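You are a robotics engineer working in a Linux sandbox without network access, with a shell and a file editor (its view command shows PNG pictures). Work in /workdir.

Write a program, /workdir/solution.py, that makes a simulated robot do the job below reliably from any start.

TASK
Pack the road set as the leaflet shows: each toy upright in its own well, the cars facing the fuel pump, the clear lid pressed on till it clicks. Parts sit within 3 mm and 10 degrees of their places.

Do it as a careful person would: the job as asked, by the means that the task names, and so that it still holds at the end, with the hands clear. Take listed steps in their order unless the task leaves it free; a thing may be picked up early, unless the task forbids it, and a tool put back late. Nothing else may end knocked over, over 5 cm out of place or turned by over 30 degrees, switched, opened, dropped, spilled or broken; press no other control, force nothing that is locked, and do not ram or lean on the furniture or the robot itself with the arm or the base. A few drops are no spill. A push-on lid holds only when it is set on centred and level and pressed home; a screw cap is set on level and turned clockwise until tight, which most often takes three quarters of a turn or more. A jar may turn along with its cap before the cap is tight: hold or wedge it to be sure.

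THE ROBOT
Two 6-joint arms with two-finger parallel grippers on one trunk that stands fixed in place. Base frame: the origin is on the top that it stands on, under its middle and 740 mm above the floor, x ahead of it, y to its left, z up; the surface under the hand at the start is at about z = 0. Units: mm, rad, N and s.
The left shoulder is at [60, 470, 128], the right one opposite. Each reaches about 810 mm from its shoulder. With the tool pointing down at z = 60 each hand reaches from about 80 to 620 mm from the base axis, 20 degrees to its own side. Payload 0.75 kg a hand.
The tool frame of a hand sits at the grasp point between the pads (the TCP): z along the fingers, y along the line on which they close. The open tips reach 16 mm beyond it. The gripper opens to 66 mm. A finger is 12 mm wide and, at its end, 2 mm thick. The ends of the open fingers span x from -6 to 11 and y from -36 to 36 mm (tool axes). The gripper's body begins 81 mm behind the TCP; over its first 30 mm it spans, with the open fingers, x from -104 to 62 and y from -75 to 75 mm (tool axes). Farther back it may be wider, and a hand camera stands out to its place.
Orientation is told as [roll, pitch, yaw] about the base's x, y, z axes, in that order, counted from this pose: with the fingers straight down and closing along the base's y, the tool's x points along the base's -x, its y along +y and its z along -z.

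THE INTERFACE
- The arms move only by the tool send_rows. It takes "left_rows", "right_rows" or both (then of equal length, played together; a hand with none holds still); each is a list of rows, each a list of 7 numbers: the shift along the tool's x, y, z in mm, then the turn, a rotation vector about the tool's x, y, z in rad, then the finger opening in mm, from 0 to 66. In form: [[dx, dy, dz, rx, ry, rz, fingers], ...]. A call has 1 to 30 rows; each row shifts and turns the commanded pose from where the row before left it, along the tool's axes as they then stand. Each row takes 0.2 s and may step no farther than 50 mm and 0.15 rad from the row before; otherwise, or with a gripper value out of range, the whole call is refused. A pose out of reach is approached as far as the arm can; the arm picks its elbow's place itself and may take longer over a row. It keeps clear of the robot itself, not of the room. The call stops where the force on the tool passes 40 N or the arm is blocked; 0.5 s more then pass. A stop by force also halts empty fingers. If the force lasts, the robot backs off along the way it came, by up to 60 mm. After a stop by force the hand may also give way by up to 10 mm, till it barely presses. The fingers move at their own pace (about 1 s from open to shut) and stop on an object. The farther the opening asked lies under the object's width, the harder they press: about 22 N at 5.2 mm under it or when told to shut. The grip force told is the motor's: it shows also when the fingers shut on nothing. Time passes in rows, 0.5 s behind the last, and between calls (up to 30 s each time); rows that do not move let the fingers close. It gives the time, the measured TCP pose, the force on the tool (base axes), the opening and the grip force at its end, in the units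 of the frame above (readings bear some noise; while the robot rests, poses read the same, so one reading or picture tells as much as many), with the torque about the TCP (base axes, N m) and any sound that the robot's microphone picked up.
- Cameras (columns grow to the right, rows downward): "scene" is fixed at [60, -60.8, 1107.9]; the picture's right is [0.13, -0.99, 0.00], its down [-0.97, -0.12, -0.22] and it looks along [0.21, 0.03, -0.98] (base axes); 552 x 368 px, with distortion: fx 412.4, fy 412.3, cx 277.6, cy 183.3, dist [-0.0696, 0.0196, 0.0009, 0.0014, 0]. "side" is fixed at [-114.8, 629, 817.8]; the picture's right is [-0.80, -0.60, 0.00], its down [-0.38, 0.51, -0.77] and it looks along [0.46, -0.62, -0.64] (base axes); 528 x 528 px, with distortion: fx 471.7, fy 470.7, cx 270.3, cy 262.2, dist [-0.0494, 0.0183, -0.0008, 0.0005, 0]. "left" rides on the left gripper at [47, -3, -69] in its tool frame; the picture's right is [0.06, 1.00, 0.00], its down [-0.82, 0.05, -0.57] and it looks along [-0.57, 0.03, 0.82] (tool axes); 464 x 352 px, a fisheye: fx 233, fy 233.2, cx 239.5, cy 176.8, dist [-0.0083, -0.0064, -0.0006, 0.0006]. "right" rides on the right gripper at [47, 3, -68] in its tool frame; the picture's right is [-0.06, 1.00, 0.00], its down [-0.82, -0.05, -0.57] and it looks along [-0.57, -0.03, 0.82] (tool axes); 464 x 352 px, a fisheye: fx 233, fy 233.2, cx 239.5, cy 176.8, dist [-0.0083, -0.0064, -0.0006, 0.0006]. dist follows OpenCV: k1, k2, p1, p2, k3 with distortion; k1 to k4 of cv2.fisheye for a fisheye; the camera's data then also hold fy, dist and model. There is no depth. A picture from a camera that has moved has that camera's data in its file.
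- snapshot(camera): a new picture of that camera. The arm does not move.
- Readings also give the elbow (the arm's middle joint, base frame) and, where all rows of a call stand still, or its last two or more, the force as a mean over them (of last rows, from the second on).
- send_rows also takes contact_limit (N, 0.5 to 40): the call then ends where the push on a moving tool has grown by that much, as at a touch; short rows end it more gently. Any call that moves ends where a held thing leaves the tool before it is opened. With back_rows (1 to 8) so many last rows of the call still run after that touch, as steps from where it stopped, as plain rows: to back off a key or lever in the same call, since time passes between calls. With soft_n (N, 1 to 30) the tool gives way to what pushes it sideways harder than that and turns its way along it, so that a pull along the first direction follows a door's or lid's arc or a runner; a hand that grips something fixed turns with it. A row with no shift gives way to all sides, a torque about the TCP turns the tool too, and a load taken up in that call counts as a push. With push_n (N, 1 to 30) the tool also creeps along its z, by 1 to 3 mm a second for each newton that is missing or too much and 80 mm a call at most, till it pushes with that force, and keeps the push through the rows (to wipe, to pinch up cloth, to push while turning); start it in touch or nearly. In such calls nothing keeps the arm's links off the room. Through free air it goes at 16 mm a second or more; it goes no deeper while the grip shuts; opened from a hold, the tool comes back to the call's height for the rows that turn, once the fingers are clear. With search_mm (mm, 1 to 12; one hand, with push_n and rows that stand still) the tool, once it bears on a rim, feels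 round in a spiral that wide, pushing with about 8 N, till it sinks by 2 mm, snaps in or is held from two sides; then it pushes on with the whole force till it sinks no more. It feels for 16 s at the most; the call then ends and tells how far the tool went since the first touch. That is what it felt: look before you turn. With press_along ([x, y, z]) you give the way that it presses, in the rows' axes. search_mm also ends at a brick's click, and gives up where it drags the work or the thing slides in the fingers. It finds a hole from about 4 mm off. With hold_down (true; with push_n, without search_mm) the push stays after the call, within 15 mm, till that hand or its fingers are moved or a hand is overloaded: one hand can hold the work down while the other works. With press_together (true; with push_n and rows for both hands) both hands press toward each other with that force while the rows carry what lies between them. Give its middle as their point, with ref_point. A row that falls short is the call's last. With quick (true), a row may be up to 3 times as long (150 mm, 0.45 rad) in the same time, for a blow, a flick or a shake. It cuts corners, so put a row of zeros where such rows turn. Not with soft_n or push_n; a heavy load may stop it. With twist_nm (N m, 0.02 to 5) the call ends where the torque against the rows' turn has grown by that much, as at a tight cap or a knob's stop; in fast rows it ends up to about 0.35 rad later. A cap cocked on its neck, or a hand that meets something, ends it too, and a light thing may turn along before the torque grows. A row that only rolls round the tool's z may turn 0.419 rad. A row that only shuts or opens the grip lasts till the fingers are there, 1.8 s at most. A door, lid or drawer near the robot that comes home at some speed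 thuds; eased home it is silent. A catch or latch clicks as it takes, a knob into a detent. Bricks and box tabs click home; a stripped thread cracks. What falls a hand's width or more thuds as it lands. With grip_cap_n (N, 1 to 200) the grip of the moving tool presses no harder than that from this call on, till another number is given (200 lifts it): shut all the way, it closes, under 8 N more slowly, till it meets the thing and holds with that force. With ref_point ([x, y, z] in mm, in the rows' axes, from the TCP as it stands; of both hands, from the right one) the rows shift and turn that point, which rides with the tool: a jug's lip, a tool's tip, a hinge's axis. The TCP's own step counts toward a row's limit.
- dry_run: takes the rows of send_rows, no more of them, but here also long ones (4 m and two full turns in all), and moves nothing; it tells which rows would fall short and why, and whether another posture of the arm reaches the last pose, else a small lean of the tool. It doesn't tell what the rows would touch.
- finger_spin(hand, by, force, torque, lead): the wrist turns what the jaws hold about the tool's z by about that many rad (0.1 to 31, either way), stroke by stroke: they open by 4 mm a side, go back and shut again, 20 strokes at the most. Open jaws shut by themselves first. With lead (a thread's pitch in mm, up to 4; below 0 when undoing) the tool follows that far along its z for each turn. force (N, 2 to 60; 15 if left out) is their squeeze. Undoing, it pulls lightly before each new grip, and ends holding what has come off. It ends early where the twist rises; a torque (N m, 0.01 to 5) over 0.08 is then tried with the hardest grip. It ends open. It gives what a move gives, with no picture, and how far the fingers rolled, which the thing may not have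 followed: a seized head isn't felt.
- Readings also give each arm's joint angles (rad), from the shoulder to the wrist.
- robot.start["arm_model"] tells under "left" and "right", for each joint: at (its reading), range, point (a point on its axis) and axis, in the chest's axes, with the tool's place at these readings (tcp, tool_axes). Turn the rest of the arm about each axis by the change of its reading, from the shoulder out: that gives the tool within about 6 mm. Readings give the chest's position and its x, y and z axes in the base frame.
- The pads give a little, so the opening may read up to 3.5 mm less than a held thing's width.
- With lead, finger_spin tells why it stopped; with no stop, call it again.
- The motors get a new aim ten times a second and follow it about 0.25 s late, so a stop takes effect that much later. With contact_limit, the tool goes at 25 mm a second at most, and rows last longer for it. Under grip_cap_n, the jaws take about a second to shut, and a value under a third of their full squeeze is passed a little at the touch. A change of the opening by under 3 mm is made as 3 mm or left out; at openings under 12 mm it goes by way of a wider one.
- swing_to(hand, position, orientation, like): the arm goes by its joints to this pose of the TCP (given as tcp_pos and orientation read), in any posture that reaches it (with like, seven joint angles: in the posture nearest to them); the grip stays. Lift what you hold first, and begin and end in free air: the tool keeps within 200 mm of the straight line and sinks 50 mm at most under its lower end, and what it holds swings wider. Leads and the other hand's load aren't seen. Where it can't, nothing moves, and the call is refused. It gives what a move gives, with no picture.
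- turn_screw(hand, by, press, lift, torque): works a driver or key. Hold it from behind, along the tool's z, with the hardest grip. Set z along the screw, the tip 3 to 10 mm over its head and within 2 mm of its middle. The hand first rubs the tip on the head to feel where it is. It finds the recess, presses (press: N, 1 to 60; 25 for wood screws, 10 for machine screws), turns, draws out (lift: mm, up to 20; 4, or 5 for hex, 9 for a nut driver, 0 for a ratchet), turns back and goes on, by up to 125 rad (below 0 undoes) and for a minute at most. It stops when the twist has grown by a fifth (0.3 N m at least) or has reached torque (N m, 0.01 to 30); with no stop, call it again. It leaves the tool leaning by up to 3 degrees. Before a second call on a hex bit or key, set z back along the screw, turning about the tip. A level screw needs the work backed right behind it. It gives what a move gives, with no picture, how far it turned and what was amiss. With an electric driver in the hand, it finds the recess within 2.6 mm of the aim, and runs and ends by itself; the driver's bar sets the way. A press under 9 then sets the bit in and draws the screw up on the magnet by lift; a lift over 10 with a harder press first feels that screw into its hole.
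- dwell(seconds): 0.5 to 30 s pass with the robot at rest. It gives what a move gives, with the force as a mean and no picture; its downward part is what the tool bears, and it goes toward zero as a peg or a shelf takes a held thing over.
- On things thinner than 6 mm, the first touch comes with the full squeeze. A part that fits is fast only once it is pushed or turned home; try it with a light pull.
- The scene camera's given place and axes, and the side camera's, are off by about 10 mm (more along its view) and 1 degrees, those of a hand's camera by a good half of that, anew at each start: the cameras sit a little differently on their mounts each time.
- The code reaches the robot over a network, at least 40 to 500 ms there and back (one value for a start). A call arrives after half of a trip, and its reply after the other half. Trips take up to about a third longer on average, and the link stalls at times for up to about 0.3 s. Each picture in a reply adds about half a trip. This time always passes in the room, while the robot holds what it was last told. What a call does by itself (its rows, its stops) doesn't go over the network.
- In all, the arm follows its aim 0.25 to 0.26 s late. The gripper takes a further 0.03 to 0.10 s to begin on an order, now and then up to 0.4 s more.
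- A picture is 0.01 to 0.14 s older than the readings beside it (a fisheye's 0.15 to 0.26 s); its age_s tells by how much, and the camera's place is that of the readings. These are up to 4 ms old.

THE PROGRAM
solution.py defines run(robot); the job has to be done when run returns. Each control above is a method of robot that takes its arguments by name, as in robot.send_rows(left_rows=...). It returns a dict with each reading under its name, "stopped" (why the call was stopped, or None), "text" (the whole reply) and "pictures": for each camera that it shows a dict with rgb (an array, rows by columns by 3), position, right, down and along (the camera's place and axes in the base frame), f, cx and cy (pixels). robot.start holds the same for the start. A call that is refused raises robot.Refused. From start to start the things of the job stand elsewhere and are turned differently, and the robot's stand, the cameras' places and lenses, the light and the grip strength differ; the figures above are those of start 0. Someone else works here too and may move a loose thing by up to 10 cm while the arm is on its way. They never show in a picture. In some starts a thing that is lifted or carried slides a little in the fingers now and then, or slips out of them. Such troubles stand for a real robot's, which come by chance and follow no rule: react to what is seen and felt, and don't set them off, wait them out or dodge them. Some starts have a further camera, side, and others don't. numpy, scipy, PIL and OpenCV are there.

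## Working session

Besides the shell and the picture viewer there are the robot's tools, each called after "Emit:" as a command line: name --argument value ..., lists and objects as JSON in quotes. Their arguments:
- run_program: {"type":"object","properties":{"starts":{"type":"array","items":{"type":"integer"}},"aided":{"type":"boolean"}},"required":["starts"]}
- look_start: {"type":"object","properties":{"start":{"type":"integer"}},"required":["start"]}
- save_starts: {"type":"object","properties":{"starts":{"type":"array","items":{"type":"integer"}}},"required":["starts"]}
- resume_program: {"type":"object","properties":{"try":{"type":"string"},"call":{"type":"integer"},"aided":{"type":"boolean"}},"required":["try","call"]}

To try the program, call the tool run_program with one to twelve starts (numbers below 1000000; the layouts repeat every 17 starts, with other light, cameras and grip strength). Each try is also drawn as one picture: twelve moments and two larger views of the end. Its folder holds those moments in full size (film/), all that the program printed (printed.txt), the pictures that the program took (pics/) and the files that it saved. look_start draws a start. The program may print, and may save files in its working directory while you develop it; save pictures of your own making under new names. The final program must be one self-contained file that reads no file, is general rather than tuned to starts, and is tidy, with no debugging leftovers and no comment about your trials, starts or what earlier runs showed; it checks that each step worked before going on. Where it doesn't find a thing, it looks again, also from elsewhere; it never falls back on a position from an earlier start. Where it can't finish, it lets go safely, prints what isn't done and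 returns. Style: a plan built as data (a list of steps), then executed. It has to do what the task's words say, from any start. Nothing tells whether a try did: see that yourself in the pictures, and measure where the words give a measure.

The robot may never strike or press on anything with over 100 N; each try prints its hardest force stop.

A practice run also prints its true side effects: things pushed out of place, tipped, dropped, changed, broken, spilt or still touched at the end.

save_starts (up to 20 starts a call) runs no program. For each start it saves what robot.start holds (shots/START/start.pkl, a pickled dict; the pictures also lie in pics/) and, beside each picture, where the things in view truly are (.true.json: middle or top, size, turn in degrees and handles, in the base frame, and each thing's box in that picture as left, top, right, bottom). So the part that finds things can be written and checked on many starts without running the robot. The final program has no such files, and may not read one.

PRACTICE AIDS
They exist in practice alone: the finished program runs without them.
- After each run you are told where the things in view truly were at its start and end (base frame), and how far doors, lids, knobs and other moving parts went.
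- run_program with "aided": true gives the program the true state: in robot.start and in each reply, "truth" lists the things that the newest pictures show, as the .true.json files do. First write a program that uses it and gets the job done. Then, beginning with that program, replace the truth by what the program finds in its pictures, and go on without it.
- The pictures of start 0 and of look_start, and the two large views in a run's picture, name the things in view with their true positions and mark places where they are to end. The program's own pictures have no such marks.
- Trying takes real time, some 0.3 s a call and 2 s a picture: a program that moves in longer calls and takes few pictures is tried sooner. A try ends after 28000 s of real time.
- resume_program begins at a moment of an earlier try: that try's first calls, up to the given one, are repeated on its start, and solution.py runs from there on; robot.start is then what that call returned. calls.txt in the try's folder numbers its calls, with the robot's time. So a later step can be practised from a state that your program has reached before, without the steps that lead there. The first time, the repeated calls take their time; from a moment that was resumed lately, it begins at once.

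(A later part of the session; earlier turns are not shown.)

```bash
cd /workdir && cat src/70_packer.py src/90_main.py
```

```text
# ---------------------------------------------------------------- the robot at work

# Where each hand looks over the table from: tool place, yaw and reach-out (degrees).
SURVEY_VIEWS = {
    "right": [((120, -170, 200), 0, -10), ((370, -60, 180), 0, 15), ((370, -300, 180), 0, 15), ((220, -300, 190), 60, -10),
              ((330, -460, 150), 75, 20), ((380, -440, 170), 105, 0), ((380, -220, 190), 165, -10),
              ((180, -230, 190), -150, 20), ((430, -340, 160), 180, -10)],
    "left": [((370, 280, 200), -135, 0), ((130, 180, 160), -90, 20), ((160, -10, 200), 15, -10), ((370, 150, 190), 0, 10),
             ((280, 300, 190), 0, 0)],
}
KNOWN = np.array([0.15, 0.15, 3, 120, 120, 5])
GRIPPED = np.array([2, 4, 1.6, 90, 45, 90])
BASE_SURE = 0.46
SAFE_HEIGHT = 78.0


class Packer:
    """Does the steps of the job. Each step checks its outcome and raises Trouble if it fails."""

    def __init__(self, robot):
        self.robot = robot
        self.arms = [Arm(robot, "right"), Arm(robot, "left")]
        self.world = World(self.arms)
        self.work_place = np.array([300.0, 0, 0])
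        self.random = np.random.default_rng(0)
        self.troubled = self.inspected = False

    # Moving and looking.

    def travel(self, arm, pose):
        """Take an arm and its load to a tool pose over the toys' heads, with the other arm out of the way."""
        for other in self.arms:
            if other is not arm:
                self.park(other)
        self.fly(arm, pose)

    def fly(self, arm, pose):
        points = hand_points(arm.width if arm.held else arm.opening)
        if arm.held:
            points = np.vstack([points, apply(arm.grip, arm.held.shape.cover)])
        up, down = (SAFE_HEIGHT - apply(end, points)[:, 2].min() for end in (arm.forward(arm.goal), pose))
        if up > 4:
            arm.rise(up)
        above = arm.within_reach(shift(Z * down) @ pose, 0) if down > 4 else pose
        path = route(arm, arm.inverse(above), points, self.world.floors + self.world.obstacles(arm.held))
        arm.run(path, rest=1)
        if arm.room(arm.goal) > 0.02:
            with suppress(self.robot.Refused):
                arm.restate_aim()
        if down > 4:
            arm.move(shift(Z * down / 2) @ pose, pose, speed=12, rest=1)

    def park(self, arm):
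        if abs(arm.goal - arm.inverse(parked(arm))).max() > 0.1:
            self.fly(arm, parked(arm))

    def look(self, arm):
        picture = arm.look()
        picture.hide_fingers(inv(arm.mount))
        return picture

    def look_from(self, arm, pose):
        if arm.pose[2, 3] < SAFE_HEIGHT:
            arm.rise(SAFE_HEIGHT + 16 - arm.pose[2, 3])
        arm.opening = OPEN
        self.travel(arm, arm.within_reach(pose))
        return self.look(arm)

    def look_at(self, point):
        """Pictures of a place from three sides, each time other ones, with whichever hand gets there best."""
        pictures = []
        for yaw in (self.random.uniform(0, 120) + np.array([0, 120, 240])) * DEG:
            choices = []
            for arm, reach_out, back, height in itertools.product(self.arms, (-20, 0, 20), (50, 90), (135, 180, 225)):
                pose = tool_pose(point * [1, 1, 0] + frame(Z * yaw)[:3, 0] * -back + Z * height, yaw, reach_out * DEG)
                q = arm.inverse(pose)
                if arm.room(q) > 0.05 and clearance(arm, q[None], hand_points(OPEN), self.world.obstacles())[0] > 15:
                    way = np.linalg.norm(arm.pose[:3, 3] - point)
                    choices.append((abs(reach_out) / 20 + back / 40 + height / 10 + way / 150, arm, pose))
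            if choices:
                pictures.append(self.look_from(*min(choices, key=lambda choice: choice[0])[1:]))
        return pictures

    def overview(self):
        return Picture(self.robot.snapshot(camera="scene")["pictures"]["scene"])

    # Getting ready.

    def clear_the_view(self):
        for arm in self.arms:
            arm.anchor()
            arm.rise(max(240 - arm.pose[2, 3], 0), speed=30)
        for arm in self.arms:
            self.park(arm)

    def locate_base(self):
        """The base's rough pose: from the scene camera, or else from the hands' cameras."""
        for arm in [None] + self.arms:
            picture = self.look_from(arm, tool_pose([300, arm.side * 90, 230], 0)) if arm else self.overview()
            seen, count, in_view = search_base(picture, inv(picture.pose) @ shift(340, 0, BASE_TOP), 170, np.arange(0, 360, 5) * DEG)
            note("locate", count=count, share=count / (in_view + 1))  #DEV
            if count > max(200, in_view / 2):
                return level_base(picture.pose @ seen)
        raise Trouble("the base is nowhere to be seen")

    def sight_for_calibration(self, arm, base):
        """Pictures of the base from several sides with its pose in each, and the tool's pose in the camera's frame."""
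        pictures = []
        for view in CALIBRATION_VIEWS:
            self.travel(arm, calibration_pose(arm, base, view))
            pictures.append(arm.look())
        self.park(arm)
        fingers, _ = find_fingers(pictures, inv(arm.read_mount))
        sightings = []
        for picture in pictures:
            picture.hide_fingers(fingers)
            seen, count, in_view = search_base(picture, inv(picture.pose) @ base, 100, np.arange(-16, 17, 4) * DEG, (-15, 15))
            if count > 0.6 * in_view:
                sightings.append((picture, seen))
        return sightings, fingers

    def calibrate(self):
        """Learn where the hands and their cameras truly are, by looking at the base."""
        before = self.locate_base()
        sightings, fingers = zip(*(self.sight_for_calibration(arm, before) for arm in self.arms))
        if np.linalg.norm(difference(before, self.locate_base()) * [1, 1, 0, 0, 0, 150]) > 4:
            raise Trouble("the base has been moved")
        if min(map(len, sightings)) < 4:
            raise Trouble("the base shows too seldom in the hands' cameras")
        fits, pose, misfits = solve_calibration(sum(sightings, []), dict(zip(self.arms, fingers)))
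        note("cal", fits={a.name: (f[0], f[1], a.read_mount) for a, f in fits.items()}, base=pose, misfit=misfits.max(), white=[base_white(s) for s in sightings])  #DEV
        if np.median(misfits) > 1.5:
            raise Trouble("the sightings of the base do not agree")
        for arm, seen in zip(self.arms, sightings):
            arm.goal = arm.goal + fits[arm][0] - arm.offsets
            (arm.offsets, arm.mount), arm.white = fits[arm], base_white(seen)
        self.world.base = Thing("base", BASE_BLOCK, pose)

    def survey_pictures(self, turn=0.0):
        """Pictures of the whole table; each view is turned where the arm allows it."""
        pictures = []
        for arm in self.arms:
            for at, yaw, reach_out in SURVEY_VIEWS[arm.name]:
                usual, varied = (tool_pose(at, (yaw + by) * DEG, reach_out * DEG) for by in (0, turn))
                pictures.append(self.look_from(arm, varied if arm.room(arm.inverse(varied)) > 0.05 else usual))
        return pictures

    def survey(self):
        """Find the toys, the lid and what stands around them."""
        world, pictures = self.world, self.survey_pictures(self.random.uniform(-25, 25) if self.world.mat else 0)
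        if not find_scenery(world, pictures):
            raise Trouble("the mat, the leaflet or the plant does not show")
        hints = self.take_stock(pictures)
        if not world.lid:
            raise Trouble("the lid is nowhere to be seen")
        world.unexplored, world.lid_place = None, frame(Z * heading(world.lid.pose), [*world.lid.pose[:2, 3], MAT_TOP])
        self.seek_missing(hints)
        note("survey", world=dump(world), missing=world.missing(), merit=min(t.merit for t in world.toys))  #DEV

    # Keeping track.

    def measure_base(self, picture):
        """The base's pose as a picture shows it near its known place, and the share of it that fits (None if it hardly shows)."""
        world = self.world
        held = [Thing("load", arm.held.shape, arm.pose @ arm.grip) for arm in self.arms if arm.held]
        seen, share = follow_rims(picture, world.base.pose, [toy for toy in world.toys if toy.well] + held)
        note("base", pose=picture.pose @ seen, was=world.base.pose, share=share)  #DEV
        return picture.pose @ seen, share

    def sight_base(self, picture):
        """Bring the base's place up to date from a close picture; gives its pose as that arm sees it."""
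        pose, share = self.measure_base(picture)
        if share is not None and share < BASE_SURE:
            raise Trouble("the base is not where it was")
        self.world.move_base(pose)
        return pose

    def follow_base(self, pictures):
        """Look for the base in case it has been moved, and set the pictures that show it well right by it."""
        world = self.world
        rims = apply(world.base.pose, RIM_POINTS)
        showing = [p for p in pictures if sample(p.clear, p.pixels(rims)).mean() > 0.3]
        showing.sort(key=lambda p: -sample(p.clear, p.pixels(rims)).mean() / np.linalg.norm(p.pose[:3, 3] - rims.mean(0)))
        for search in (False, True):
            for picture in showing[:3]:
                if search:
                    seen, count, _ = search_base(picture, inv(picture.pose) @ world.base.pose, 140, np.arange(-48, 49, 4) * DEG)
                    note("search base", count=count, pose=difference(world.base.pose, picture.pose @ seen))  #DEV
                    if count > 100:
                        world.move_base(picture.pose @ seen)
                pose, share = self.measure_base(picture)
                if (share or 0) > BASE_SURE + 0.1:
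                    world.move_base(pose)
                    for other in showing:
                        pose, share = self.measure_base(other)
                        if (share or 0) > BASE_SURE:
                            other.pose = world.base.pose @ inv(pose) @ other.pose
                    return

    def track(self, toy, pictures):
        """Check a resting toy against pictures and refine its pose; None if too little of it shows."""
        kind, views = toy.shape, views_of(self.world, toy.shape, toy.centre, pictures, toy, 3)
        if max((shown(toy, view) for view in views), default=0) < 0.5:
            return None
        fits = [judge(kind, toy.pose, views, SEATED if toy.well else KNOWN, reaches=(6, 4, 3, 2, 2))]
        if fits[0][1] < SURE + 0.16 and not toy.well:
            fits.append(judge(kind, climb(kind, [toy.pose] * 6, views, [5, 5, 0, 0, 0, 0.15], (6, 3, 1, 1)), views, KNOWN))
        pose, merit = max(fits, key=lambda fit: fit[1])
        note("track", name=toy.name, pose=pose, was=toy.pose, merit=merit, packed=bool(toy.well), views=len(views))  #DEV
        if toy.well:
            return bool(merit > SURE - 0.06 and np.linalg.norm(apply(pose, kind.centre) - toy.centre) < 4)
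        if merit > SURE - 0.06:
            toy.pose = pose
        return bool(merit > SURE - 0.06)

    def take_stock(self, pictures):
        """Bring the world up to date with new pictures: forget the toys that are gone, and find the missing.

        Gives the names and places of those that may have shown, the likeliest first."""
        world = self.world
        self.follow_base(pictures)
        if world.lid and self.track(world.lid, pictures) is False:
            world.lid = find_lid(world, pictures) or world.lid
        if world.lid_covers_base():
            self.inspected = False
            return []
        for toy in [toy for toy in world.toys if self.track(toy, pictures) is False]:
            world.forget(toy)
        hints = find_toys(world, pictures)
        for toy in world.toys:
            toy.well = toy.well or world.well_under(toy)
        world.move_base(world.base.pose)
        world.lid = world.lid or find_lid(world, pictures)
        note("stock", world=dump(world), missing=world.missing(), hints=hints)  #DEV
        return [(name, place) for _, name, place in sorted(hints, key=lambda hint: -hint[0]) if name in world.missing()]

    def seek_missing(self, hints):
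        """Look for the missing toys: from close by where pictures have hinted at them, and all over the table."""
        world = self.world
        for turn in (0, 25, -25):
            if turn and world.missing() and not world.lid_covers_base():
                hints = self.take_stock(self.survey_pictures(turn))
            looks_left = 3
            for name, place in hints:
                if looks_left and name in world.missing() and distances(place[None], world.toys, 9)[0] > 8:
                    looks_left -= 1
                    self.take_stock(self.look_at(place))

    def look_over(self, places):
        """Take stock at some places, and then look for whatever is missing."""
        self.seek_missing(self.take_stock([picture for place in places for picture in self.look_at(place)]))

    def sight_held(self, picture, lowest=-np.inf):
        """Measure how the held thing sits in the fingers; gives its pose."""
        arm = picture.arm
        toy, kind, pose, pinch = arm.held, arm.held.shape, arm.pose @ arm.grip, arm.pose @ shift(CONTACT)
        alike = [other for other in self.world.toys if other.shape.colour == kind.colour and other is not toy]
        views = [View(picture, without_things(picture, alike), lowest)]
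        found, merit = judge(kind, pose, views, GRIPPED, reaches=(5, 4, 3, 2, 2), axes=pinch)
        found = found if merit > FAINT else pose
        note("held", name=toy.name, pose=found, was=pose, merit=merit, merits=[merit], tool=arm.pose, lowest=lowest)  #DEV
        toy.pose, arm.grip = found, inv(arm.pose) @ found
        return found

    # Picking and placing.

    def pick(self, transfer):
        """Look at the toy from above, pinch it and lift it."""
        arm, toy = transfer.arm, transfer.toy
        self.work_place = toy.centre
        in_toy = inv(toy.pose) @ transfer.source @ transfer.grasp
        tool = toy.pose @ in_toy
        rise = max(SAFE_HEIGHT + 4 - apply(tool, CONTACT)[2], 45)
        if self.track(toy, [self.look_from(arm, shift(Z * rise) @ tool)]) is False:
            raise Trouble(f"the {toy.name} is not where it was")
        tool = toy.pose @ in_toy
        arm.opening = min(transfer.width + transfer.gap, OPEN)
        arm.move(shift(Z * (rise - 8)) @ tool, speed=8, rest=2)
        arm.move(shift(Z * 28) @ tool, shift(Z * 14) @ tool, tool, speed=12, rest=1)
        note("at", want=tool, got=arm.pose, miss=difference(tool, arm.pose))  #DEV
        arm.set_fingers(0)
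        note("grip", width=arm.width, want=transfer.width)  #DEV
        if not -4.5 < arm.width - transfer.width < 4:
            self.world.snags.append(tool)
            self.world.forget(toy)
            raise Trouble(f"the fingers missed the {toy.name}")
        grip = inv(arm.pose) @ toy.pose @ in_toy @ inv(transfer.grasp)
        arm.held, arm.grip = toy, shift(-Y * apply(grip @ transfer.grasp, CONTACT)[1]) @ grip
        arm.taken_from, toy.well = arm.pose @ arm.grip, None
        arm.rise(rise, speed=16)

    def release(self, arm, gap):
        arm.held = None
        arm.set_fingers(arm.width + gap)
        arm.rise(50, speed=14, rest=1)

    def set_down(self, arm, target):
        """Stand or lay the held toy on the table or the mat."""
        toy = arm.held
        self.travel(arm, shift(Z * 20) @ target @ inv(arm.grip))
        self.work_place = target[:3, 3]
        self.sight_held(self.look(arm))
        tool = target @ inv(arm.grip)
        arm.move(shift(Z * 8) @ tool, tool, speed=6, rest=1)
        toy.pose = target
        self.release(arm, PICK_GAP + 2)

    def check_hold(self, arm, lowest=-np.inf):
        """From one picture: the base's pose, and the held thing's pose in the base's frame."""
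        picture = self.look(arm)
        base = self.sight_base(picture)
        return base, inv(base) @ self.sight_held(picture, lowest)

    def push_home(self, arm, well, turn):
        """Lower the held toy the rest of the way into its well; tells whether it is in."""
        for _ in range(2):
            miss = difference(well.seat, self.check_hold(arm, BASE_TOP + 0.5)[1] @ inv(turn))
            note("seat", off=miss)  #DEV
            if miss[2] > WELL_DEPTH - 3 or np.hypot(*miss[:2]) > 6 or np.hypot(*miss[3:5]) > 12 * DEG:
                break
            arm.rise(min(1 - miss[2], -0.5), speed=3, rest=1)
            if miss[2] < WELL_DEPTH - 5 - 0.6 * well.overhang:
                return True
        arm.grip = inv(arm.pose) @ shift(-Z * max(miss[2] - WELL_DEPTH, 0)) @ arm.pose @ arm.grip
        return False

    def leave_in_well(self, arm, well):
        toy, world = arm.held, self.world
        toy.well, toy.pose = well, world.base.pose @ well.seat
        self.release(arm, RELEASE_GAP + 2)
        note("released", name=toy.name)  #DEV
        picture = self.look(arm)
        in_base = inv(self.sight_base(picture)) @ picture.pose
        picture.pose = world.base.pose @ in_base
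        if self.track(toy, [picture]) is False:
            raise Trouble(f"the {toy.name} does not sit in its well")

    def insert(self, arm, well, target):
        """Tip the held toy into its well, steering by the hand's camera."""
        world = self.world
        turn = inv(world.base.pose @ well.seat) @ target
        for attempt in range(3):
            entries = best_entries(world, arm, well, turn)
            if not entries:
                break
            entry = entries[attempt % len(entries)]
            self.travel(arm, shift(Z * 4) @ world.base.pose @ entry[0] @ inv(arm.grip))
            self.work_place = apply(world.base.pose, well.seat[:3, 3])
            base, pose = self.check_hold(arm)
            note("hover", off=difference(entry[0], pose), tilt=rotvec(entry[0] @ inv(turn)), lag=difference(arm.forward(arm.goal), arm.pose), entry=entry, base=base)  #DEV
            tools = base @ entry @ inv(arm.grip)
            arm.run(arm.line(tools[:2], 5) + arm.line(tools[1:], 2.5, tools[1]), rest=1)
            note("down", force=arm.reply[f"{arm.name}_contact_force"], lag=arm.pose[:3, 3] - arm.forward(arm.goal)[:3, 3])  #DEV
            if self.push_home(arm, well, turn):
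                self.leave_in_well(arm, well)
                return
            arm.rise(25, speed=6)
        world.snags.append(target @ inv(arm.grip))
        raise Trouble(f"the {arm.held.name} would not go into its well")

    def leave_aside(self, arm):
        """Set the held toy down in the open; as it may topple there, it has to be found anew."""
        toy = arm.held
        self.set_down(arm, best_set_down(self.world, arm))
        self.world.forget(toy)

    def clear_away(self, toy):
        """Move an awkwardly placed toy into the open, or else the nearest of its neighbours that can be taken."""
        world, self.work_place = self.world, toy.centre
        for other in sorted(world.toys, key=lambda other: np.linalg.norm(other.centre - toy.centre)):
            transfer = np.linalg.norm(other.centre - toy.centre) < 65 and best_rescue(world, self.arms, other)
            if transfer:
                note("plan", name=other.name, arm=transfer.arm.name, cost=transfer.cost, well=False, width=transfer.width, tool=transfer.source @ transfer.grasp, source=transfer.source, rescue=transfer.gap)  #DEV
                self.pick(transfer)
                self.leave_aside(transfer.arm)
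                self.look_over([self.work_place])
                return
        world.forget(toy)
        raise Trouble(f"there is no way to take the {toy.name}")

    def pack(self, well):
        """Bring a toy into the well, setting it down on the way where it needs another grip or the other arm.

        What lies loose on the base comes first."""
        world = self.world
        for _ in range(8):
            if well not in world.empty_wells():
                return
            toys = world.strays()[:1] or [toy for toy in world.toys if toy.name == well.toy and not toy.well]
            if not toys:
                raise Trouble(f"the {well.toy} is nowhere to be seen")
            transfer = best_transfer(world, self.arms, toys, well) if toys[0].name == well.toy else None
            if transfer is None:
                self.clear_away(toys[0])
                continue
            note("plan", name=well.toy, arm=transfer.arm.name, cost=transfer.cost, well=bool(transfer.well), width=transfer.width, tool=transfer.target @ transfer.grasp, source=transfer.source)  #DEV
            self.pick(transfer)
            if transfer.well:
                self.insert(transfer.arm, well, transfer.target)
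            else:
                self.set_down(transfer.arm, transfer.target)
        raise Trouble(f"the {well.toy} did not get to its well")

    def pack_next(self, wells, number):
        """Fill the far wells of a leaflet's step first, so that the near toys are not in the way."""
        eye = apply(inv(self.world.base.pose), self.arms[0].shoulder)
        self.pack(sorted(wells, key=lambda well: -np.linalg.norm(well.seat[:3, 3] - eye))[number])

    def inspect(self):
        """Look the packed base over from all sides, and pack again whatever does not sit in its well."""
        world = self.world
        for _ in range(3):
            self.work_place = world.base.pose[:3, 3]
            self.look_over(apply(world.base.pose, np.array([-65 * X, 65 * X])))
            self.inspected = not world.empty_wells()
            if self.inspected:
                return
            for well in world.empty_wells():
                self.pack(well)
        raise Trouble("not all toys sit in their wells")

    # The lid.

    def take_lid(self, target):
        """Lift the lid by its handle, in a grip with which it can be brought to a pose."""
        transfer = best_lid_transfer(self.world, self.arms, target)
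        note("plan", name="lid", arm=transfer.arm.name, cost=transfer.cost, well=True, width=transfer.width, tool=transfer.target @ transfer.grasp, source=transfer.source)  #DEV
        self.pick(transfer)
        return transfer.arm, transfer.target

    def carry_lid(self, arm, target):
        """Bring the held lid to a pose on a level path over the toys' heads."""
        arm.move(*lid_path(arm.forward(arm.goal) @ arm.grip, target)[1:] @ inv(arm.grip), speed=14, rest=2)

    def put_lid_back(self, arm):
        def room(place):
            return arm.room(arm.inverse(lid_path(arm.pose @ arm.grip, place) @ inv(arm.grip))).min()

        place = max((self.world.lid_place @ frame(Z * turn) for turn in (0, np.pi)), key=room)
        self.carry_lid(arm, place)
        self.world.lid.pose = place
        self.release(arm, PICK_GAP)

    def seat_lid(self, arm, rest):
        """Lower the held lid over the base's wall, steering by the hand's camera; rest is its pose in the base's frame."""
        hover = shift(Z * 17) @ rest
        self.carry_lid(arm, self.world.base.pose @ shift(Z * (LID_CARRY - BASE_TOP - LID_REST)) @ rest)
        self.work_place = self.world.base.pose[:3, 3]
        for width in (1, 1.5, 1, 2):
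            for _ in range(3):
                base, pose = self.check_hold(arm)
                miss = difference(hover, pose)
                note("lid hover", off=miss)  #DEV
                if (abs(miss) < [2.5, 2.5, 7, 1.2 * DEG, DEG, 0.6 * DEG]).all():
                    break
                arm.move(*(base @ shift(Z * height) @ hover @ inv(arm.grip) for height in (max(miss[2], 3), 0)), speed=6, rest=2)
            arm.move(*(base @ shift(step) @ rest @ inv(arm.grip) for step in LID_ENTRY * [width, width, 1]), speed=2.5, rest=2)
            miss = difference(rest, self.check_hold(arm)[1])
            note("lid seat", off=miss, force=arm.reply[f"{arm.name}_contact_force"])  #DEV
            if miss[2] < 2.5 and np.hypot(*miss[:2]) < 2.5:
                return
            arm.rise(16, speed=4, rest=2)
        raise Trouble("the lid would not go over the base's wall")

    def press_lid(self, arm):
        """Press the lid down till it clicks, and ease off. The soft arm pushes outward, so it aims a little inward."""
        way = unit(0.15 * unit((arm.shoulder - arm.pose[:3, 3]) * [1, 1, 0]) - Z) @ arm.pose[:3, :3]
        still, deeper = [0.0] * 7, [*way, 0.0, 0.0, 0.0, 0.0]
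        for rows, options in [([still] * 12, dict(push_n=30, press_along=way.tolist())), ([deeper] * 6 + [still] * 3, {})] * 2:
            if not arm.clicked:
                arm.send(rows, **options)
                note("press", text=arm.reply["text"], heard=arm.reply.get("heard"))  #DEV
        arm.send([still] * 10, push_n=1, press_along=way.tolist())
        arm.anchor()
        if not arm.clicked:
            raise Trouble("the lid did not click")

    def close_lid(self):
        """Set the lid on and press it home. If it has fallen onto the toys, take it off and look them over first."""
        world = self.world
        if any(arm.clicked for arm in self.arms):
            return
        if world.lid_covers_base():
            self.put_lid_back(self.take_lid(world.lid_place)[0])
        if not self.inspected or world.empty_wells():
            self.inspect()
        arm, target = self.take_lid(world.base.pose @ shift(Z * LID_REST))
        self.seat_lid(arm, inv(world.base.pose) @ target)
        self.press_lid(arm)
        self.release(arm, PICK_GAP)

    # After trouble, and at the end.

    def free_hands(self):
        """Bring the hands up and empty them, setting down what they still hold. Gives the places where things may have changed."""
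        world, places = self.world, [self.work_place]
        for arm in self.arms:
            if not arm.anchored:
                arm.send([[0.0] * 6 + [arm.opening]] * 3)
                places[0] = self.work_place = arm.pose[:3, 3]
            if arm.held and (arm.width < 2.5 or arm.clicked):
                world.forget(arm.held)
                arm.held.pose, arm.held = arm.pose @ arm.grip, None
            if not arm.held and arm.opening == 0:
                arm.set_fingers(max(arm.width, 20) + RELEASE_GAP)
            if not arm.anchored:
                arm.rise(45, speed=10, rest=1)
                arm.anchor()
            if arm.held and arm.held is world.lid:
                self.put_lid_back(arm)
            elif arm.held:
                self.leave_aside(arm)
                places.append(self.work_place)
        return places

    def recover(self):
        """Empty the hands and look at what has happened."""
        places = self.free_hands()
        if self.world.lid_place is not None and not any(arm.clicked for arm in self.arms):
            self.look_over(places)

    def withdraw(self):
        self.free_hands()
        for arm in self.arms:
            self.park(arm)


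# ---------------------------------------------------------------- the plan

@dataclass
class Step:
    """A step of the plan: the Packer's method that does it, how often to try, and whether the rest depends on it."""
    title: str
    action: callable
    arguments: tuple = ()
    tries: int = 4
    essential: bool = True


def make_plan():
    plan = [Step("clear the view", Packer.clear_the_view), Step("calibrate on the base", Packer.calibrate),
            Step("survey the table", Packer.survey)]
    plan += [Step(f"pack toy {number + 1} of the leaflet's step {step + 1}", Packer.pack_next, (wells, number), 6, essential=False)
             for step, wells in enumerate(LEAFLET) for number in range(len(wells))]
    return plan + [Step("check that each toy sits in its well", Packer.inspect), Step("press the lid on", Packer.close_lid, tries=8)]


def attempt(packer, step):
    """Do a step, recovering from trouble between tries; tells whether it worked."""
    for _ in range(step.tries):
        try:
            if packer.troubled:
                packer.recover()
            packer.troubled = False
            step.action(packer, *step.arguments)
            return True
        except Exception as trouble:
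            packer.troubled = True
            print(f"{step.title}: {trouble}")
            note("trouble", text=str(trouble), trace=None if isinstance(trouble, Trouble) else traceback.format_exc())  #DEV
    return False


def run(robot):
    packer = Packer(robot)
    plan = make_plan()
    for number, step in enumerate(plan):
        if not attempt(packer, step) and step.essential:
            print("Not done:", "; ".join(step.title for step in plan[number:]))
            print("Toys not packed:", ", ".join(well.toy for well in packer.world.empty_wells()) or "none")
            break
    else:
        print("The set is packed and the lid has clicked home.")
    attempt(packer, Step("take the hands away", Packer.withdraw))
```

```bash
cd /workdir && ./build.sh solution.py dev.py e21.py && python -c "import solution" && cat src/50_world.py src/55_search.py
```

```text
# ---------------------------------------------------------------- the surroundings, free space and paths

def solid(*parts):
    return Shape([("grey", part) for part in parts], spacing=4)


TABLE = solid(box(1600, 1600, -60, 0))
MAT_SHAPE = Shape([("mat", box(320, 842, 0, MAT_TOP))], spacing=8)
LEAFLET_SHEET = Shape([("white", prism([(0, 0), (141, 264), (144, 262), (3, 0)], 420))], spacing=6)
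LEAFLET_STAND = solid(prism([(0, 0), (141, 264), (170, 264), (170, 0)], 426))
POT = Shape([("white", lathe((40, 0), (50, 78))), ("green", lathe((26, 78), (28, 120), (10, 135), sides=6))], spacing=3)
PLANT = solid(lathe((42, 0), (53, 78), (48, 150), sides=12), lathe((42, 150), (42, 240), sides=8))
MAST = solid(lathe((64, 0), (64, 90), sides=10), lathe((40, 0), (40, 700), sides=8))
ARM_FOOT = solid(lathe((108, 0), (108, 45), (70, 100), (70, 190), sides=10))
UNEXPLORED = solid(box(600, 1200, 0, 115, 300), box(300, 1200, 0, 300, 670))
FLANGE_TOP = -4.6
BASE_BLOCK = solid(box(280, 170, MAT_TOP - BASE_TOP, 0), box(290, 180, MAT_TOP - BASE_TOP, FLANGE_TOP),
                   *(box(282, 4, -9, 5.4, y=y) for y in (-84, 84)), *(box(4, 172, -9, 5.4, x=x) for x in (-139, 139)))
# The clear lid is known by its handle.
LID_HEIGHT, HANDLE_WIDTH = 59.5, 13.7
HANDLE = Shape([("blue", rounded_box(89.7, HANDLE_WIDTH, LID_HEIGHT, LID_HEIGHT + 19.7, 2.8))])
LID_BULK = solid(box(290, 180, 0, LID_HEIGHT), *HANDLE.parts)

FINGER_SKIN = solid(FINGER_BLADE, FINGER_ROOT).skin(6.5)
BODY_SKIN = solid(box(60, 152, -113, -79), box(28, 26, -88, -58, 50), box(74, 92, -235, -111),
                  prism([(-108, -100), (-72, -88), (-25, -98), (-25, -152), (-102, -152)], 56)).skin(15)
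LINK_RADIUS = 42.0


def finger_points(opening):
    finger = FINGER_SKIN + Y * opening / 2
    return np.vstack([finger, finger * MIRROR])


def hand_points(opening):
    return np.vstack([finger_points(opening), BODY_SKIN])


def distances(points, things, far):
    """Each point's distance from the things, up to far."""
    flat = points.reshape(-1, 3)
    free = np.full(len(flat), float(far))
    columns = np.ascontiguousarray(flat.T)
    for thing in things:
        corners = apply(thing.pose, thing.shape.corners)
        near = np.flatnonzero(columns[2] < corners[:, 2].max() + far)
        for axis in (1, 0):
            values = columns[axis, near]
            near = near[(values > corners[:, axis].min() - far) & (values < corners[:, axis].max() + far)]
        if len(near):
            free[near] = np.minimum(free[near], thing.shape.distances(apply(inv(thing.pose), flat[near])).min(1))
    return free.reshape(points.shape[:-1])


def clearance(arm, q, points, things, far=20.0):
    """For a stack of joint positions, the least room that the forearm and the tool's points have."""
    elbow, wrist, tool, _ = arm.links(q)
    forearm = wrist[:, None] + (elbow - wrist)[:, None] * np.linspace(0, 1, 7)[:, None]
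    return np.minimum(distances(apply(tool, points), things, far).min(1),
                      distances(forearm, things, far + LINK_RADIUS).min(1) - LINK_RADIUS)


def route(arm, goal, points, things):
    """Joint positions that lead from where the arm is to the goal with room to spare."""
    def tight(path):
        steps = np.vstack([np.linspace(a, b, 2 + int((abs(b - a) * [30, 30, 25, 14, 14, 9]).max()))
                           for a, b in zip(path, path[1:])])
        return clearance(arm, steps, points, things).min() < needed

    start = arm.goal
    needed = min(16, clearance(arm, np.array([start, goal]), points, things).min() - 2)
    detours = [[]] + [[(start + goal) / 2 + [0, -lift, 0, 0, 0, 0]] for lift in (0.04, 0.1)]
    for rise in (25, 55, 100):
        detours.append([arm.inverse(shift(Z * rise) @ arm.forward(q)) for q in (start, goal)])
    random = np.random.default_rng(0)
    for spread in np.linspace(0.15, 0.7, 200):
        detours.append([start + (goal - start) * part + random.normal(0, spread, 6) * [0.6, 0.5, 0.5, 0.3, 0.5, 1]
                        - [0, 0.1, 0, 0, 0, 0] for part in ((0.5,) if spread < 0.4 else (0.2, 0.8))])
    for detour in detours:
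        if all(arm.room(q) > 0 for q in detour) and not tight([start, *detour, goal]):
            return [*detour, goal]
    raise Trouble(f"there is no free path for the {arm.name} arm")


class World:
    """What is known to stand on the table."""

    def __init__(self, arms):
        self.table = Thing("table", TABLE, np.eye(4))
        self.robot_parts = [Thing("mast", MAST, np.eye(4))]
        self.robot_parts += [Thing("arm foot", ARM_FOOT, shift(arm.shoulder * [1, 1, 0])) for arm in arms]
        self.fixtures = self.robot_parts[:]
        self.unexplored = Thing("unexplored space", UNEXPLORED, np.eye(4))
        self.toys, self.last_seen = [], {}
        self.snags = []  # tool poses at which a pinch or an entry has failed
        self.base = self.lid = self.lid_place = self.mat = None

    @property
    def floors(self):
        return [thing for thing in (self.table, self.mat, self.base) if thing]

    def obstacles(self, *without):
        lid = [Thing("lid", LID_BULK, self.lid.pose)] if self.lid and self.lid not in without else []
        return [thing for thing in self.fixtures + self.toys + lid + [self.unexplored] if thing and thing not in without]

    def floor_levels(self, points):
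        """The height of the table, the mat or the base's top under each point."""
        levels = np.zeros(len(points))
        for thing, level in ((self.mat, MAT_TOP), (self.base, BASE_TOP)):
            if thing:
                levels[(abs(apply(inv(thing.pose), points)[:, :2]) < thing.shape.corners[:, :2].max(0)).all(1)] = level
        return levels

    def buried(self, kind, poses):
        """For a stack of poses: how deep the toy would lie, on average, in what is solid. The wells are hollow."""
        points = apply(poses, kind.cover[::2])
        beside_wells = (abs(apply(inv(self.base.pose), points)[..., None, :2] - WELL_PLACES) - WELL_SIZES / 2).max(-1).min(-1)
        depth = np.minimum(-distances(points, self.floors + self.fixtures, 0), beside_wells)
        return np.maximum(depth - 2, 0).mean(1)

    def has_room_for(self, toy):
        """Whether a toy could really be where it seems to be."""
        floor = self.floor_levels(toy.centre[None])[0]
        lowest = apply(toy.pose, toy.shape.corners)[:, 2].min()
        apart = all(np.linalg.norm(toy.centre - other.centre) > 12 for other in self.toys)
        return apart and -WELL_DEPTH - 5 < lowest - floor < 25 and self.buried(toy.shape, toy.pose[None])[0] < 0.7

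    def forget(self, toy):
        self.toys = [other for other in self.toys if other is not toy]
        self.last_seen[toy.name] = toy

    def right_way_up(self, toy):
        """The toy's pose. A drum's ends look alike: one that lies has tipped off the mat or from its last place, top outward."""
        outward = unit((apply(inv(self.mat.pose), toy.centre) / MAT_SHAPE.corners.max(0) * [1, 1, 0]) ** 9)
        if last := self.last_seen.get(toy.name):
            outward = (unit(toy.centre - last.centre) + 2 * last.pose[:3, 2]) * [1, 1, 0]
        if toy.name == "drum" and toy.pose[:3, 2] @ (3 * Z + outward) < 0:
            return turned(toy.pose, toy.pose[:3, 0] * np.pi, toy.centre)
        return toy.pose

    def empty_wells(self):
        return [well for well in WELLS if all(toy.well is not well for toy in self.toys)]

    def lid_covers_base(self):
        if not self.lid:
            return False
        inside = apply(self.lid.pose, table_grid(range(-135, 136, 27), range(-80, 81, 20), [0]))
        return (self.floor_levels(inside) == BASE_TOP).any()

    def strays(self):
        """The toys that lie loose on the base."""
        return [toy for toy in self.toys if not toy.well and self.floor_levels(toy.centre[None])[0] == BASE_TOP]

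    def well_under(self, toy):
        """The free well of its kind in which a toy sits, if any. What shows of a drum or a cone there is round."""
        for well in self.empty_wells():
            if well.toy == toy.name:
                miss = min((difference(self.base.pose @ well.seat @ turn, toy.pose) for turn in toy.shape.alike),
                           key=lambda miss: np.linalg.norm(miss[3:]))
                if np.linalg.norm(miss[:3]) < 4.5 and np.linalg.norm(miss[3:5 if toy.name in ("drum", "cone") else 6]) < 10 * DEG:
                    return well
        return None

    def move_base(self, pose):
        self.base.pose = level_base(pose)
        for toy in self.toys:
            if toy.well:
                toy.pose = self.base.pose @ toy.well.seat

    def missing(self):
        """The names of the toys whose place is not known, in the order in which to look for them."""
        known = [toy.name for toy in self.toys]
        return [name for name in KINDS for _ in range(sum(well.toy == name for well in WELLS) - known.count(name))]


# ---------------------------------------------------------------- finding things in pictures

FREE = np.array([0.1, 0.1, 0.1, 3, 3, 3])
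LEVEL = np.array([0.1, 0.1, 2, 300, 300, 3])
ON_TABLE = np.array([0.01, 0.01, 50, 1e4, 1e4, 3])
SEATED = np.array([1.5, 1.5, 1.5, 60, 60, 20])
FAINT, SURE, CERTAIN = 0.2, 0.34, 0.55


def table_grid(xs, ys, zs):
    return np.stack(np.meshgrid(xs, ys, zs, indexing="ij"), -1).reshape(-1, 3).astype(np.float32)


TOY_GRID = table_grid(range(0, 600, 4), range(-560, 400, 4), range(12, 56, 8))
BASE_GRID = table_grid(range(-140, 141, 4), range(-84, 85, 4), range(4, 40, 8))
LID_GRID = table_grid(range(150, 520, 5), range(-200, 520, 5), range(78, 160, 10))


def climb(shape, poses, views, spread, chains=(96, 32, 12, 6, 3, 2, 1), world=None):
    """Improve poses on the colour score by random steps, dropping the worse ones as it goes.

    spread: the first steps' size along and about the base frame's axes. With a world, they keep out of its solid things."""
    random = np.random.default_rng(0)
    poses = np.array(poses)
    for done, count in enumerate(chains):
        poses = poses[:count if done else None]
        steps = random.normal(size=(len(poses), max(int(160 / len(poses) ** 0.65), 3), 6)) * spread * 0.72 ** done
        steps[:, 0] = 0
        turns = Rotation.from_rotvec(steps[..., 3:].reshape(-1, 3)).as_matrix().reshape(steps.shape[:2] + (3, 3))
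        turns = turns @ poses[:, None, :3, :3]
        trials = frames(turns, apply(poses, shape.centre[None]) + steps[..., :3] - turns @ shape.centre)
        scores = shape.score(trials.reshape(-1, 4, 4), views)[0]
        if world:
            scores -= 600 * len(views) * world.buried(shape, trials.reshape(-1, 4, 4))
        scores = scores.reshape(len(poses), -1)
        poses = trials[np.arange(len(poses)), scores.argmax(1)][np.argsort(-scores.max(1))]
    return poses[0]


def refine(shape, pose, views, firmness, reaches=(4, 3, 2, 2), expected=None, axes=None):
    """Fit a pose to the outline in the views; gives it with the share of the outline that was found.

    firmness: how it is held to the expected pose along and about the axes (pixels per mm and rad);
    these are the base frame's, at the shape's centre, unless others are given."""
    expected = pose if expected is None else expected
    axes = shift(apply(expected, shape.centre)) if axes is None else axes

    def prior(trial):
        return difference(axes, trial @ inv(expected) @ axes) * firmness

    for reach in reaches:
        matches = [shape.match(view, pose, reach) for view in views]
        pose = align(pose, matches, max(reach / 4, 0.5), prior)
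    support = np.concatenate([m.weights / (1 + m.misses(pose) ** 2) for m in matches])
    return pose, support.sum() / (len(support) + 12)


def agreement(shape, pose, views):
    """How well the colours in the views fit (-1 to 1), and how many whole views of the shape they amount to."""
    (confirmed,), (visible,) = shape.score(pose[None], views)
    return confirmed / (visible + 20), visible / (np.linalg.norm(shape.surface[1], axis=1).sum() / 4)


def shown(toy, view):
    """The share of a toy that a view could show, if the view is close enough."""
    close = np.linalg.norm(toy.centre - view.picture.pose[:3, 3]) < 300
    return close * sample(view.mask, view.picture.pixels(apply(toy.pose, toy.shape.cover))).mean()


def without_things(picture, things, margin=1):
    """The picture's usable pixels, less those that show the things."""
    to_camera = inv(picture.pose)
    return picture.clear * picture.hull_mask([apply(to_camera @ t.pose, part) for t in things for part in t.shape.parts], margin)


def views_of(world, kind, point, pictures, itself=None, count=5):
    """The pictures that show a toy's place best, each masked where other things hide it or look like it."""
    around = point + sphere_points(20) * kind.radius * 0.7
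    on_base = world.floor_levels(point[None])[0] == BASE_TOP
    others = [thing for thing in world.fixtures + world.toys + [world.base] * (not on_base) if thing is not itself]
    ranked = []
    for picture in pictures:
        eye, pixels = picture.pose[:3, 3], picture.pixels(around)
        if sample(picture.clear, pixels).mean() > 0.2:
            distance = np.linalg.norm(point - eye)
            hiding = [thing for thing in others if thing.shape.colour == kind.colour
                      or np.linalg.norm(apply(thing.pose, thing.shape.corners).mean(0) - eye) < distance]
            view = View(picture, without_things(picture, hiding), BASE_TOP + 0.5 if on_base else -np.inf)
            ranked.append((sample(view.mask, pixels).mean() / distance, view))
    ranked.sort(key=lambda entry: -entry[0])
    return [view for worth, view in ranked[:count] if worth > 0.25 * ranked[0][0]]


def colour_peaks(colour, pictures, things, grid, count):
    """The grid points at which the pictures agree best on a colour, apart from the known things."""
    votes, weights = np.zeros((2, len(grid)))
    for picture in pictures:
        mask = without_things(picture, things, 2)
        layers = cv2.blur(np.dstack([picture.evidence[..., colour] * mask + mask, mask]), (3, 3))
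        seen = apply(inv(picture.pose).astype(np.float32), grid)
        found = sample(layers, picture.project(seen)).T * np.minimum(200 / np.linalg.norm(seen, axis=1), 1) ** 2
        votes, weights = votes + found[0], weights + found[1]
    votes = votes / (weights + 0.6)
    found = []
    while len(found) < count and votes.max() > 0.3:
        point = grid[votes.argmax()].astype(float)
        votes[np.linalg.norm(grid - point, axis=1) < 24] = 0
        if distances(point[None], things, 5)[0] > 0:
            found.append(point)
    return found


def judge(kind, pose, views, firmness, **options):
    """Refine a toy's pose; gives it with a merit that is over SURE where the toy is really there."""
    pose, support = refine(kind, pose, views, firmness, **options)
    return pose, support + 0.35 * agreement(kind, pose, views)[0]


def place_toy(world, kind, point, views):
    """The best pose for a toy near a point, level on a floor or leaning, and its merit."""
    def settle(seeds, spread, firmness, **options):
        pose, merit = judge(kind, climb(kind, seeds, views, spread, world=world, **options), views, firmness)
        return pose, merit - 0.3 * world.buried(kind, pose[None])[0]

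    floors = set(world.floor_levels(point + sphere_points(12) * 25))
    found = []
    for number, rest in enumerate(kind.rests):
        yaws = np.arange(0, 2 * np.pi / (1 if number else kind.turns) - 0.01, 20 * DEG)
        sunk = [BASE_TOP - WELL_DEPTH] if BASE_TOP in floors else []
        seeds = [frame(Z * yaw, [*point[:2], floor]) @ rest for floor in [*floors, *sunk] for yaw in yaws]
        found.append(settle(seeds, [8, 8, 0, 0, 0, 0.2], LEVEL, chains=(40, 12, 5, 2, 1, 1)))
    pose, merit = max(found, key=lambda fit: fit[1])
    for number in range(4):
        if number == 0 or 0.15 < merit < CERTAIN:
            turns = Rotation.random(90 if number else 50, random_state=number).as_matrix()
            leaning = settle([pose] * 10 * (number % 3 == 0) + list(frames(turns, point - turns @ kind.centre)), [5, 5, 5, 0.25, 0.25, 0.25], FREE)
            pose, merit = (leaning[0], leaning[1] - 0.06) if leaning[1] - 0.06 > merit else (pose, merit)
    return pose, merit


def candidates(world, name, pictures):
    """Where a missing toy might be: (place, pose, merit, views) for its free wells, for the table and for the base's top."""
    kind, known = KINDS[name], world.fixtures + world.toys
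    for well in world.empty_wells():
        seat = world.base.pose @ well.seat
        views = views_of(world, kind, apply(seat, kind.centre), pictures) if well.toy == name else []
        if views:
            pose, merit = judge(kind, seat, views, SEATED)
            if world.well_under(Thing(name, kind, pose)) and merit > SURE + 0.1:
                yield apply(seat, kind.centre), pose, merit, views
    on_base = apply(world.base.pose, BASE_GRID).astype(np.float32)
    for colour, things, grid in [(kind.colour, known + [world.base], TOY_GRID), (kind.mark, known, on_base)]:
        for point in colour_peaks(colour, pictures, things, grid, 5):
            views = views_of(world, kind, point, pictures)
            if views:
                yield point, *place_toy(world, kind, point, views), views


def find_toys(world, pictures):
    """Add to the world those of the missing toys that the pictures show; gives (merit, name, place) for what might be one."""
    hints = []
    for name in world.missing():
        best, best_merit = None, SURE
        for place, pose, merit, views in candidates(world, name, pictures):
            toy, seen = Thing(name, KINDS[name], pose), agreement(KINDS[name], pose, views)[1]
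            merit *= min(seen / 1.2, 1) ** 2
            hints.append((merit, name, place))
            if merit > best_merit and world.has_room_for(toy):
                best, best_merit = toy, merit
            if best_merit > CERTAIN:
                break
        if best:
            best.merit = best_merit  #DEV
            best.pose, best.well = world.right_way_up(best), world.well_under(best)
            world.toys.append(best)
    return hints


def footprint_match(pictures, world, bulk, grid):
    """The grid point at which a thing's footprint best fits where no picture shows the table's wood."""
    cell = grid[0, 1, 1] - grid[0, 0, 1]
    wood, looks = np.moveaxis(sum(sample(np.dstack([(p.evidence[..., WOOD] > -0.5) * p.clear, p.clear]), p.pixels(grid))
                                  for p in pictures), 2, 0)
    hidden = (1 - 2 * np.minimum(wood / np.maximum(0.3 * looks, 0.5), 1)) * np.minimum(looks, 1)
    hidden[distances(grid + 4 * Z, world.fixtures + world.floors[1:], 20) < 8] = 0
    span = np.ceil(abs(bulk.corners[:, :2]).max(0) / cell).astype(int) + 5
    around = table_grid(*(np.arange(-n, n + 1) * cell for n in span), [4]).reshape(*(2 * span + 1), 3)
    inside = (bulk.distances(around).min(2) < 0).astype(np.uint8)
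    border = cv2.morphologyEx(inside, cv2.MORPH_GRADIENT, np.ones((9, 9)))
    match = cv2.filter2D(hidden, -1, border * (2.0 * inside - 1), borderType=cv2.BORDER_CONSTANT)
    return grid.reshape(-1, 3)[match.argmax()]


def find_scenery(world, pictures):
    """Find the mat, the leaflet and the plant; tells whether all of them showed."""
    def fit(looks, place):
        views = [View(picture, without_things(picture, world.fixtures + [world.base])) for picture in pictures]
        pose = climb(looks, [shift(place)] * 6, views, [20, 20, 0, 0, 0, 0]) if looks is POT else shift(place)
        pose, support = refine(looks, pose, views, ON_TABLE, (8, 6, 4, 3, 2))
        supports.append(support)
        return pose

    supports, world.fixtures = [], world.robot_parts[:]
    grid = table_grid(range(40, 760, 4), range(-640, 640, 4), [0]).reshape(180, 320, 3)
    world.mat = Thing("mat", MAT_SHAPE, fit(MAT_SHAPE, footprint_match(pictures, world, MAT_SHAPE, grid)))
    behind = grid[grid[:, 0, 0] > world.mat.pose[0, 3] + 140]
    leaflet = fit(LEAFLET_SHEET, footprint_match(pictures, world, LEAFLET_STAND, behind))
    world.fixtures.append(Thing("leaflet", LEAFLET_STAND, leaflet))
    for leaves in colour_peaks(GREEN, pictures, world.fixtures, behind.reshape(-1, 3) + np.float32([0, 0, 110]), 1):
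        world.fixtures.append(Thing("plant", PLANT, fit(POT, leaves * [1, 1, 0])))
    return len(supports) == 3 and min(supports) > 0.25


def find_lid(world, pictures):
    """The lid, standing on the mat or lying askew, as its handle shows it; None if it does not show."""
    known = world.fixtures + world.toys
    for point in colour_peaks(HANDLE.colour, pictures, known, LID_GRID, 3):
        views = views_of(world, HANDLE, point, pictures, world.base)
        if views:
            turns = [frame(Z * yaw) @ shift(-HANDLE.centre) for yaw in np.arange(0, np.pi, 10 * DEG)]
            seeds = [shift(*point[:2], MAT_TOP + HANDLE.centre[2]) @ turn for turn in turns]
            level = judge(HANDLE, climb(HANDLE, seeds, views, [15, 15, 0, 0, 0, 0.1]), views, LEVEL, reaches=(6, 4, 3, 2, 2))
            seeds = [shift(point) @ turn for turn in turns]
            askew = judge(HANDLE, climb(HANDLE, seeds, views, [12, 12, 10, 0.15, 0.15, 0.1]), views, FREE, reaches=(6, 4, 3, 2, 2))
            pose, merit = askew if askew[1] > level[1] + 0.1 else level
            note("lid", pose=pose, merits=(level[1], askew[1]), views=len(views))  #DEV
            if merit > SURE + 0.3 and agreement(HANDLE, pose, views)[1] > 1.2:
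                return Thing("lid", HANDLE, pose)
    return None
```

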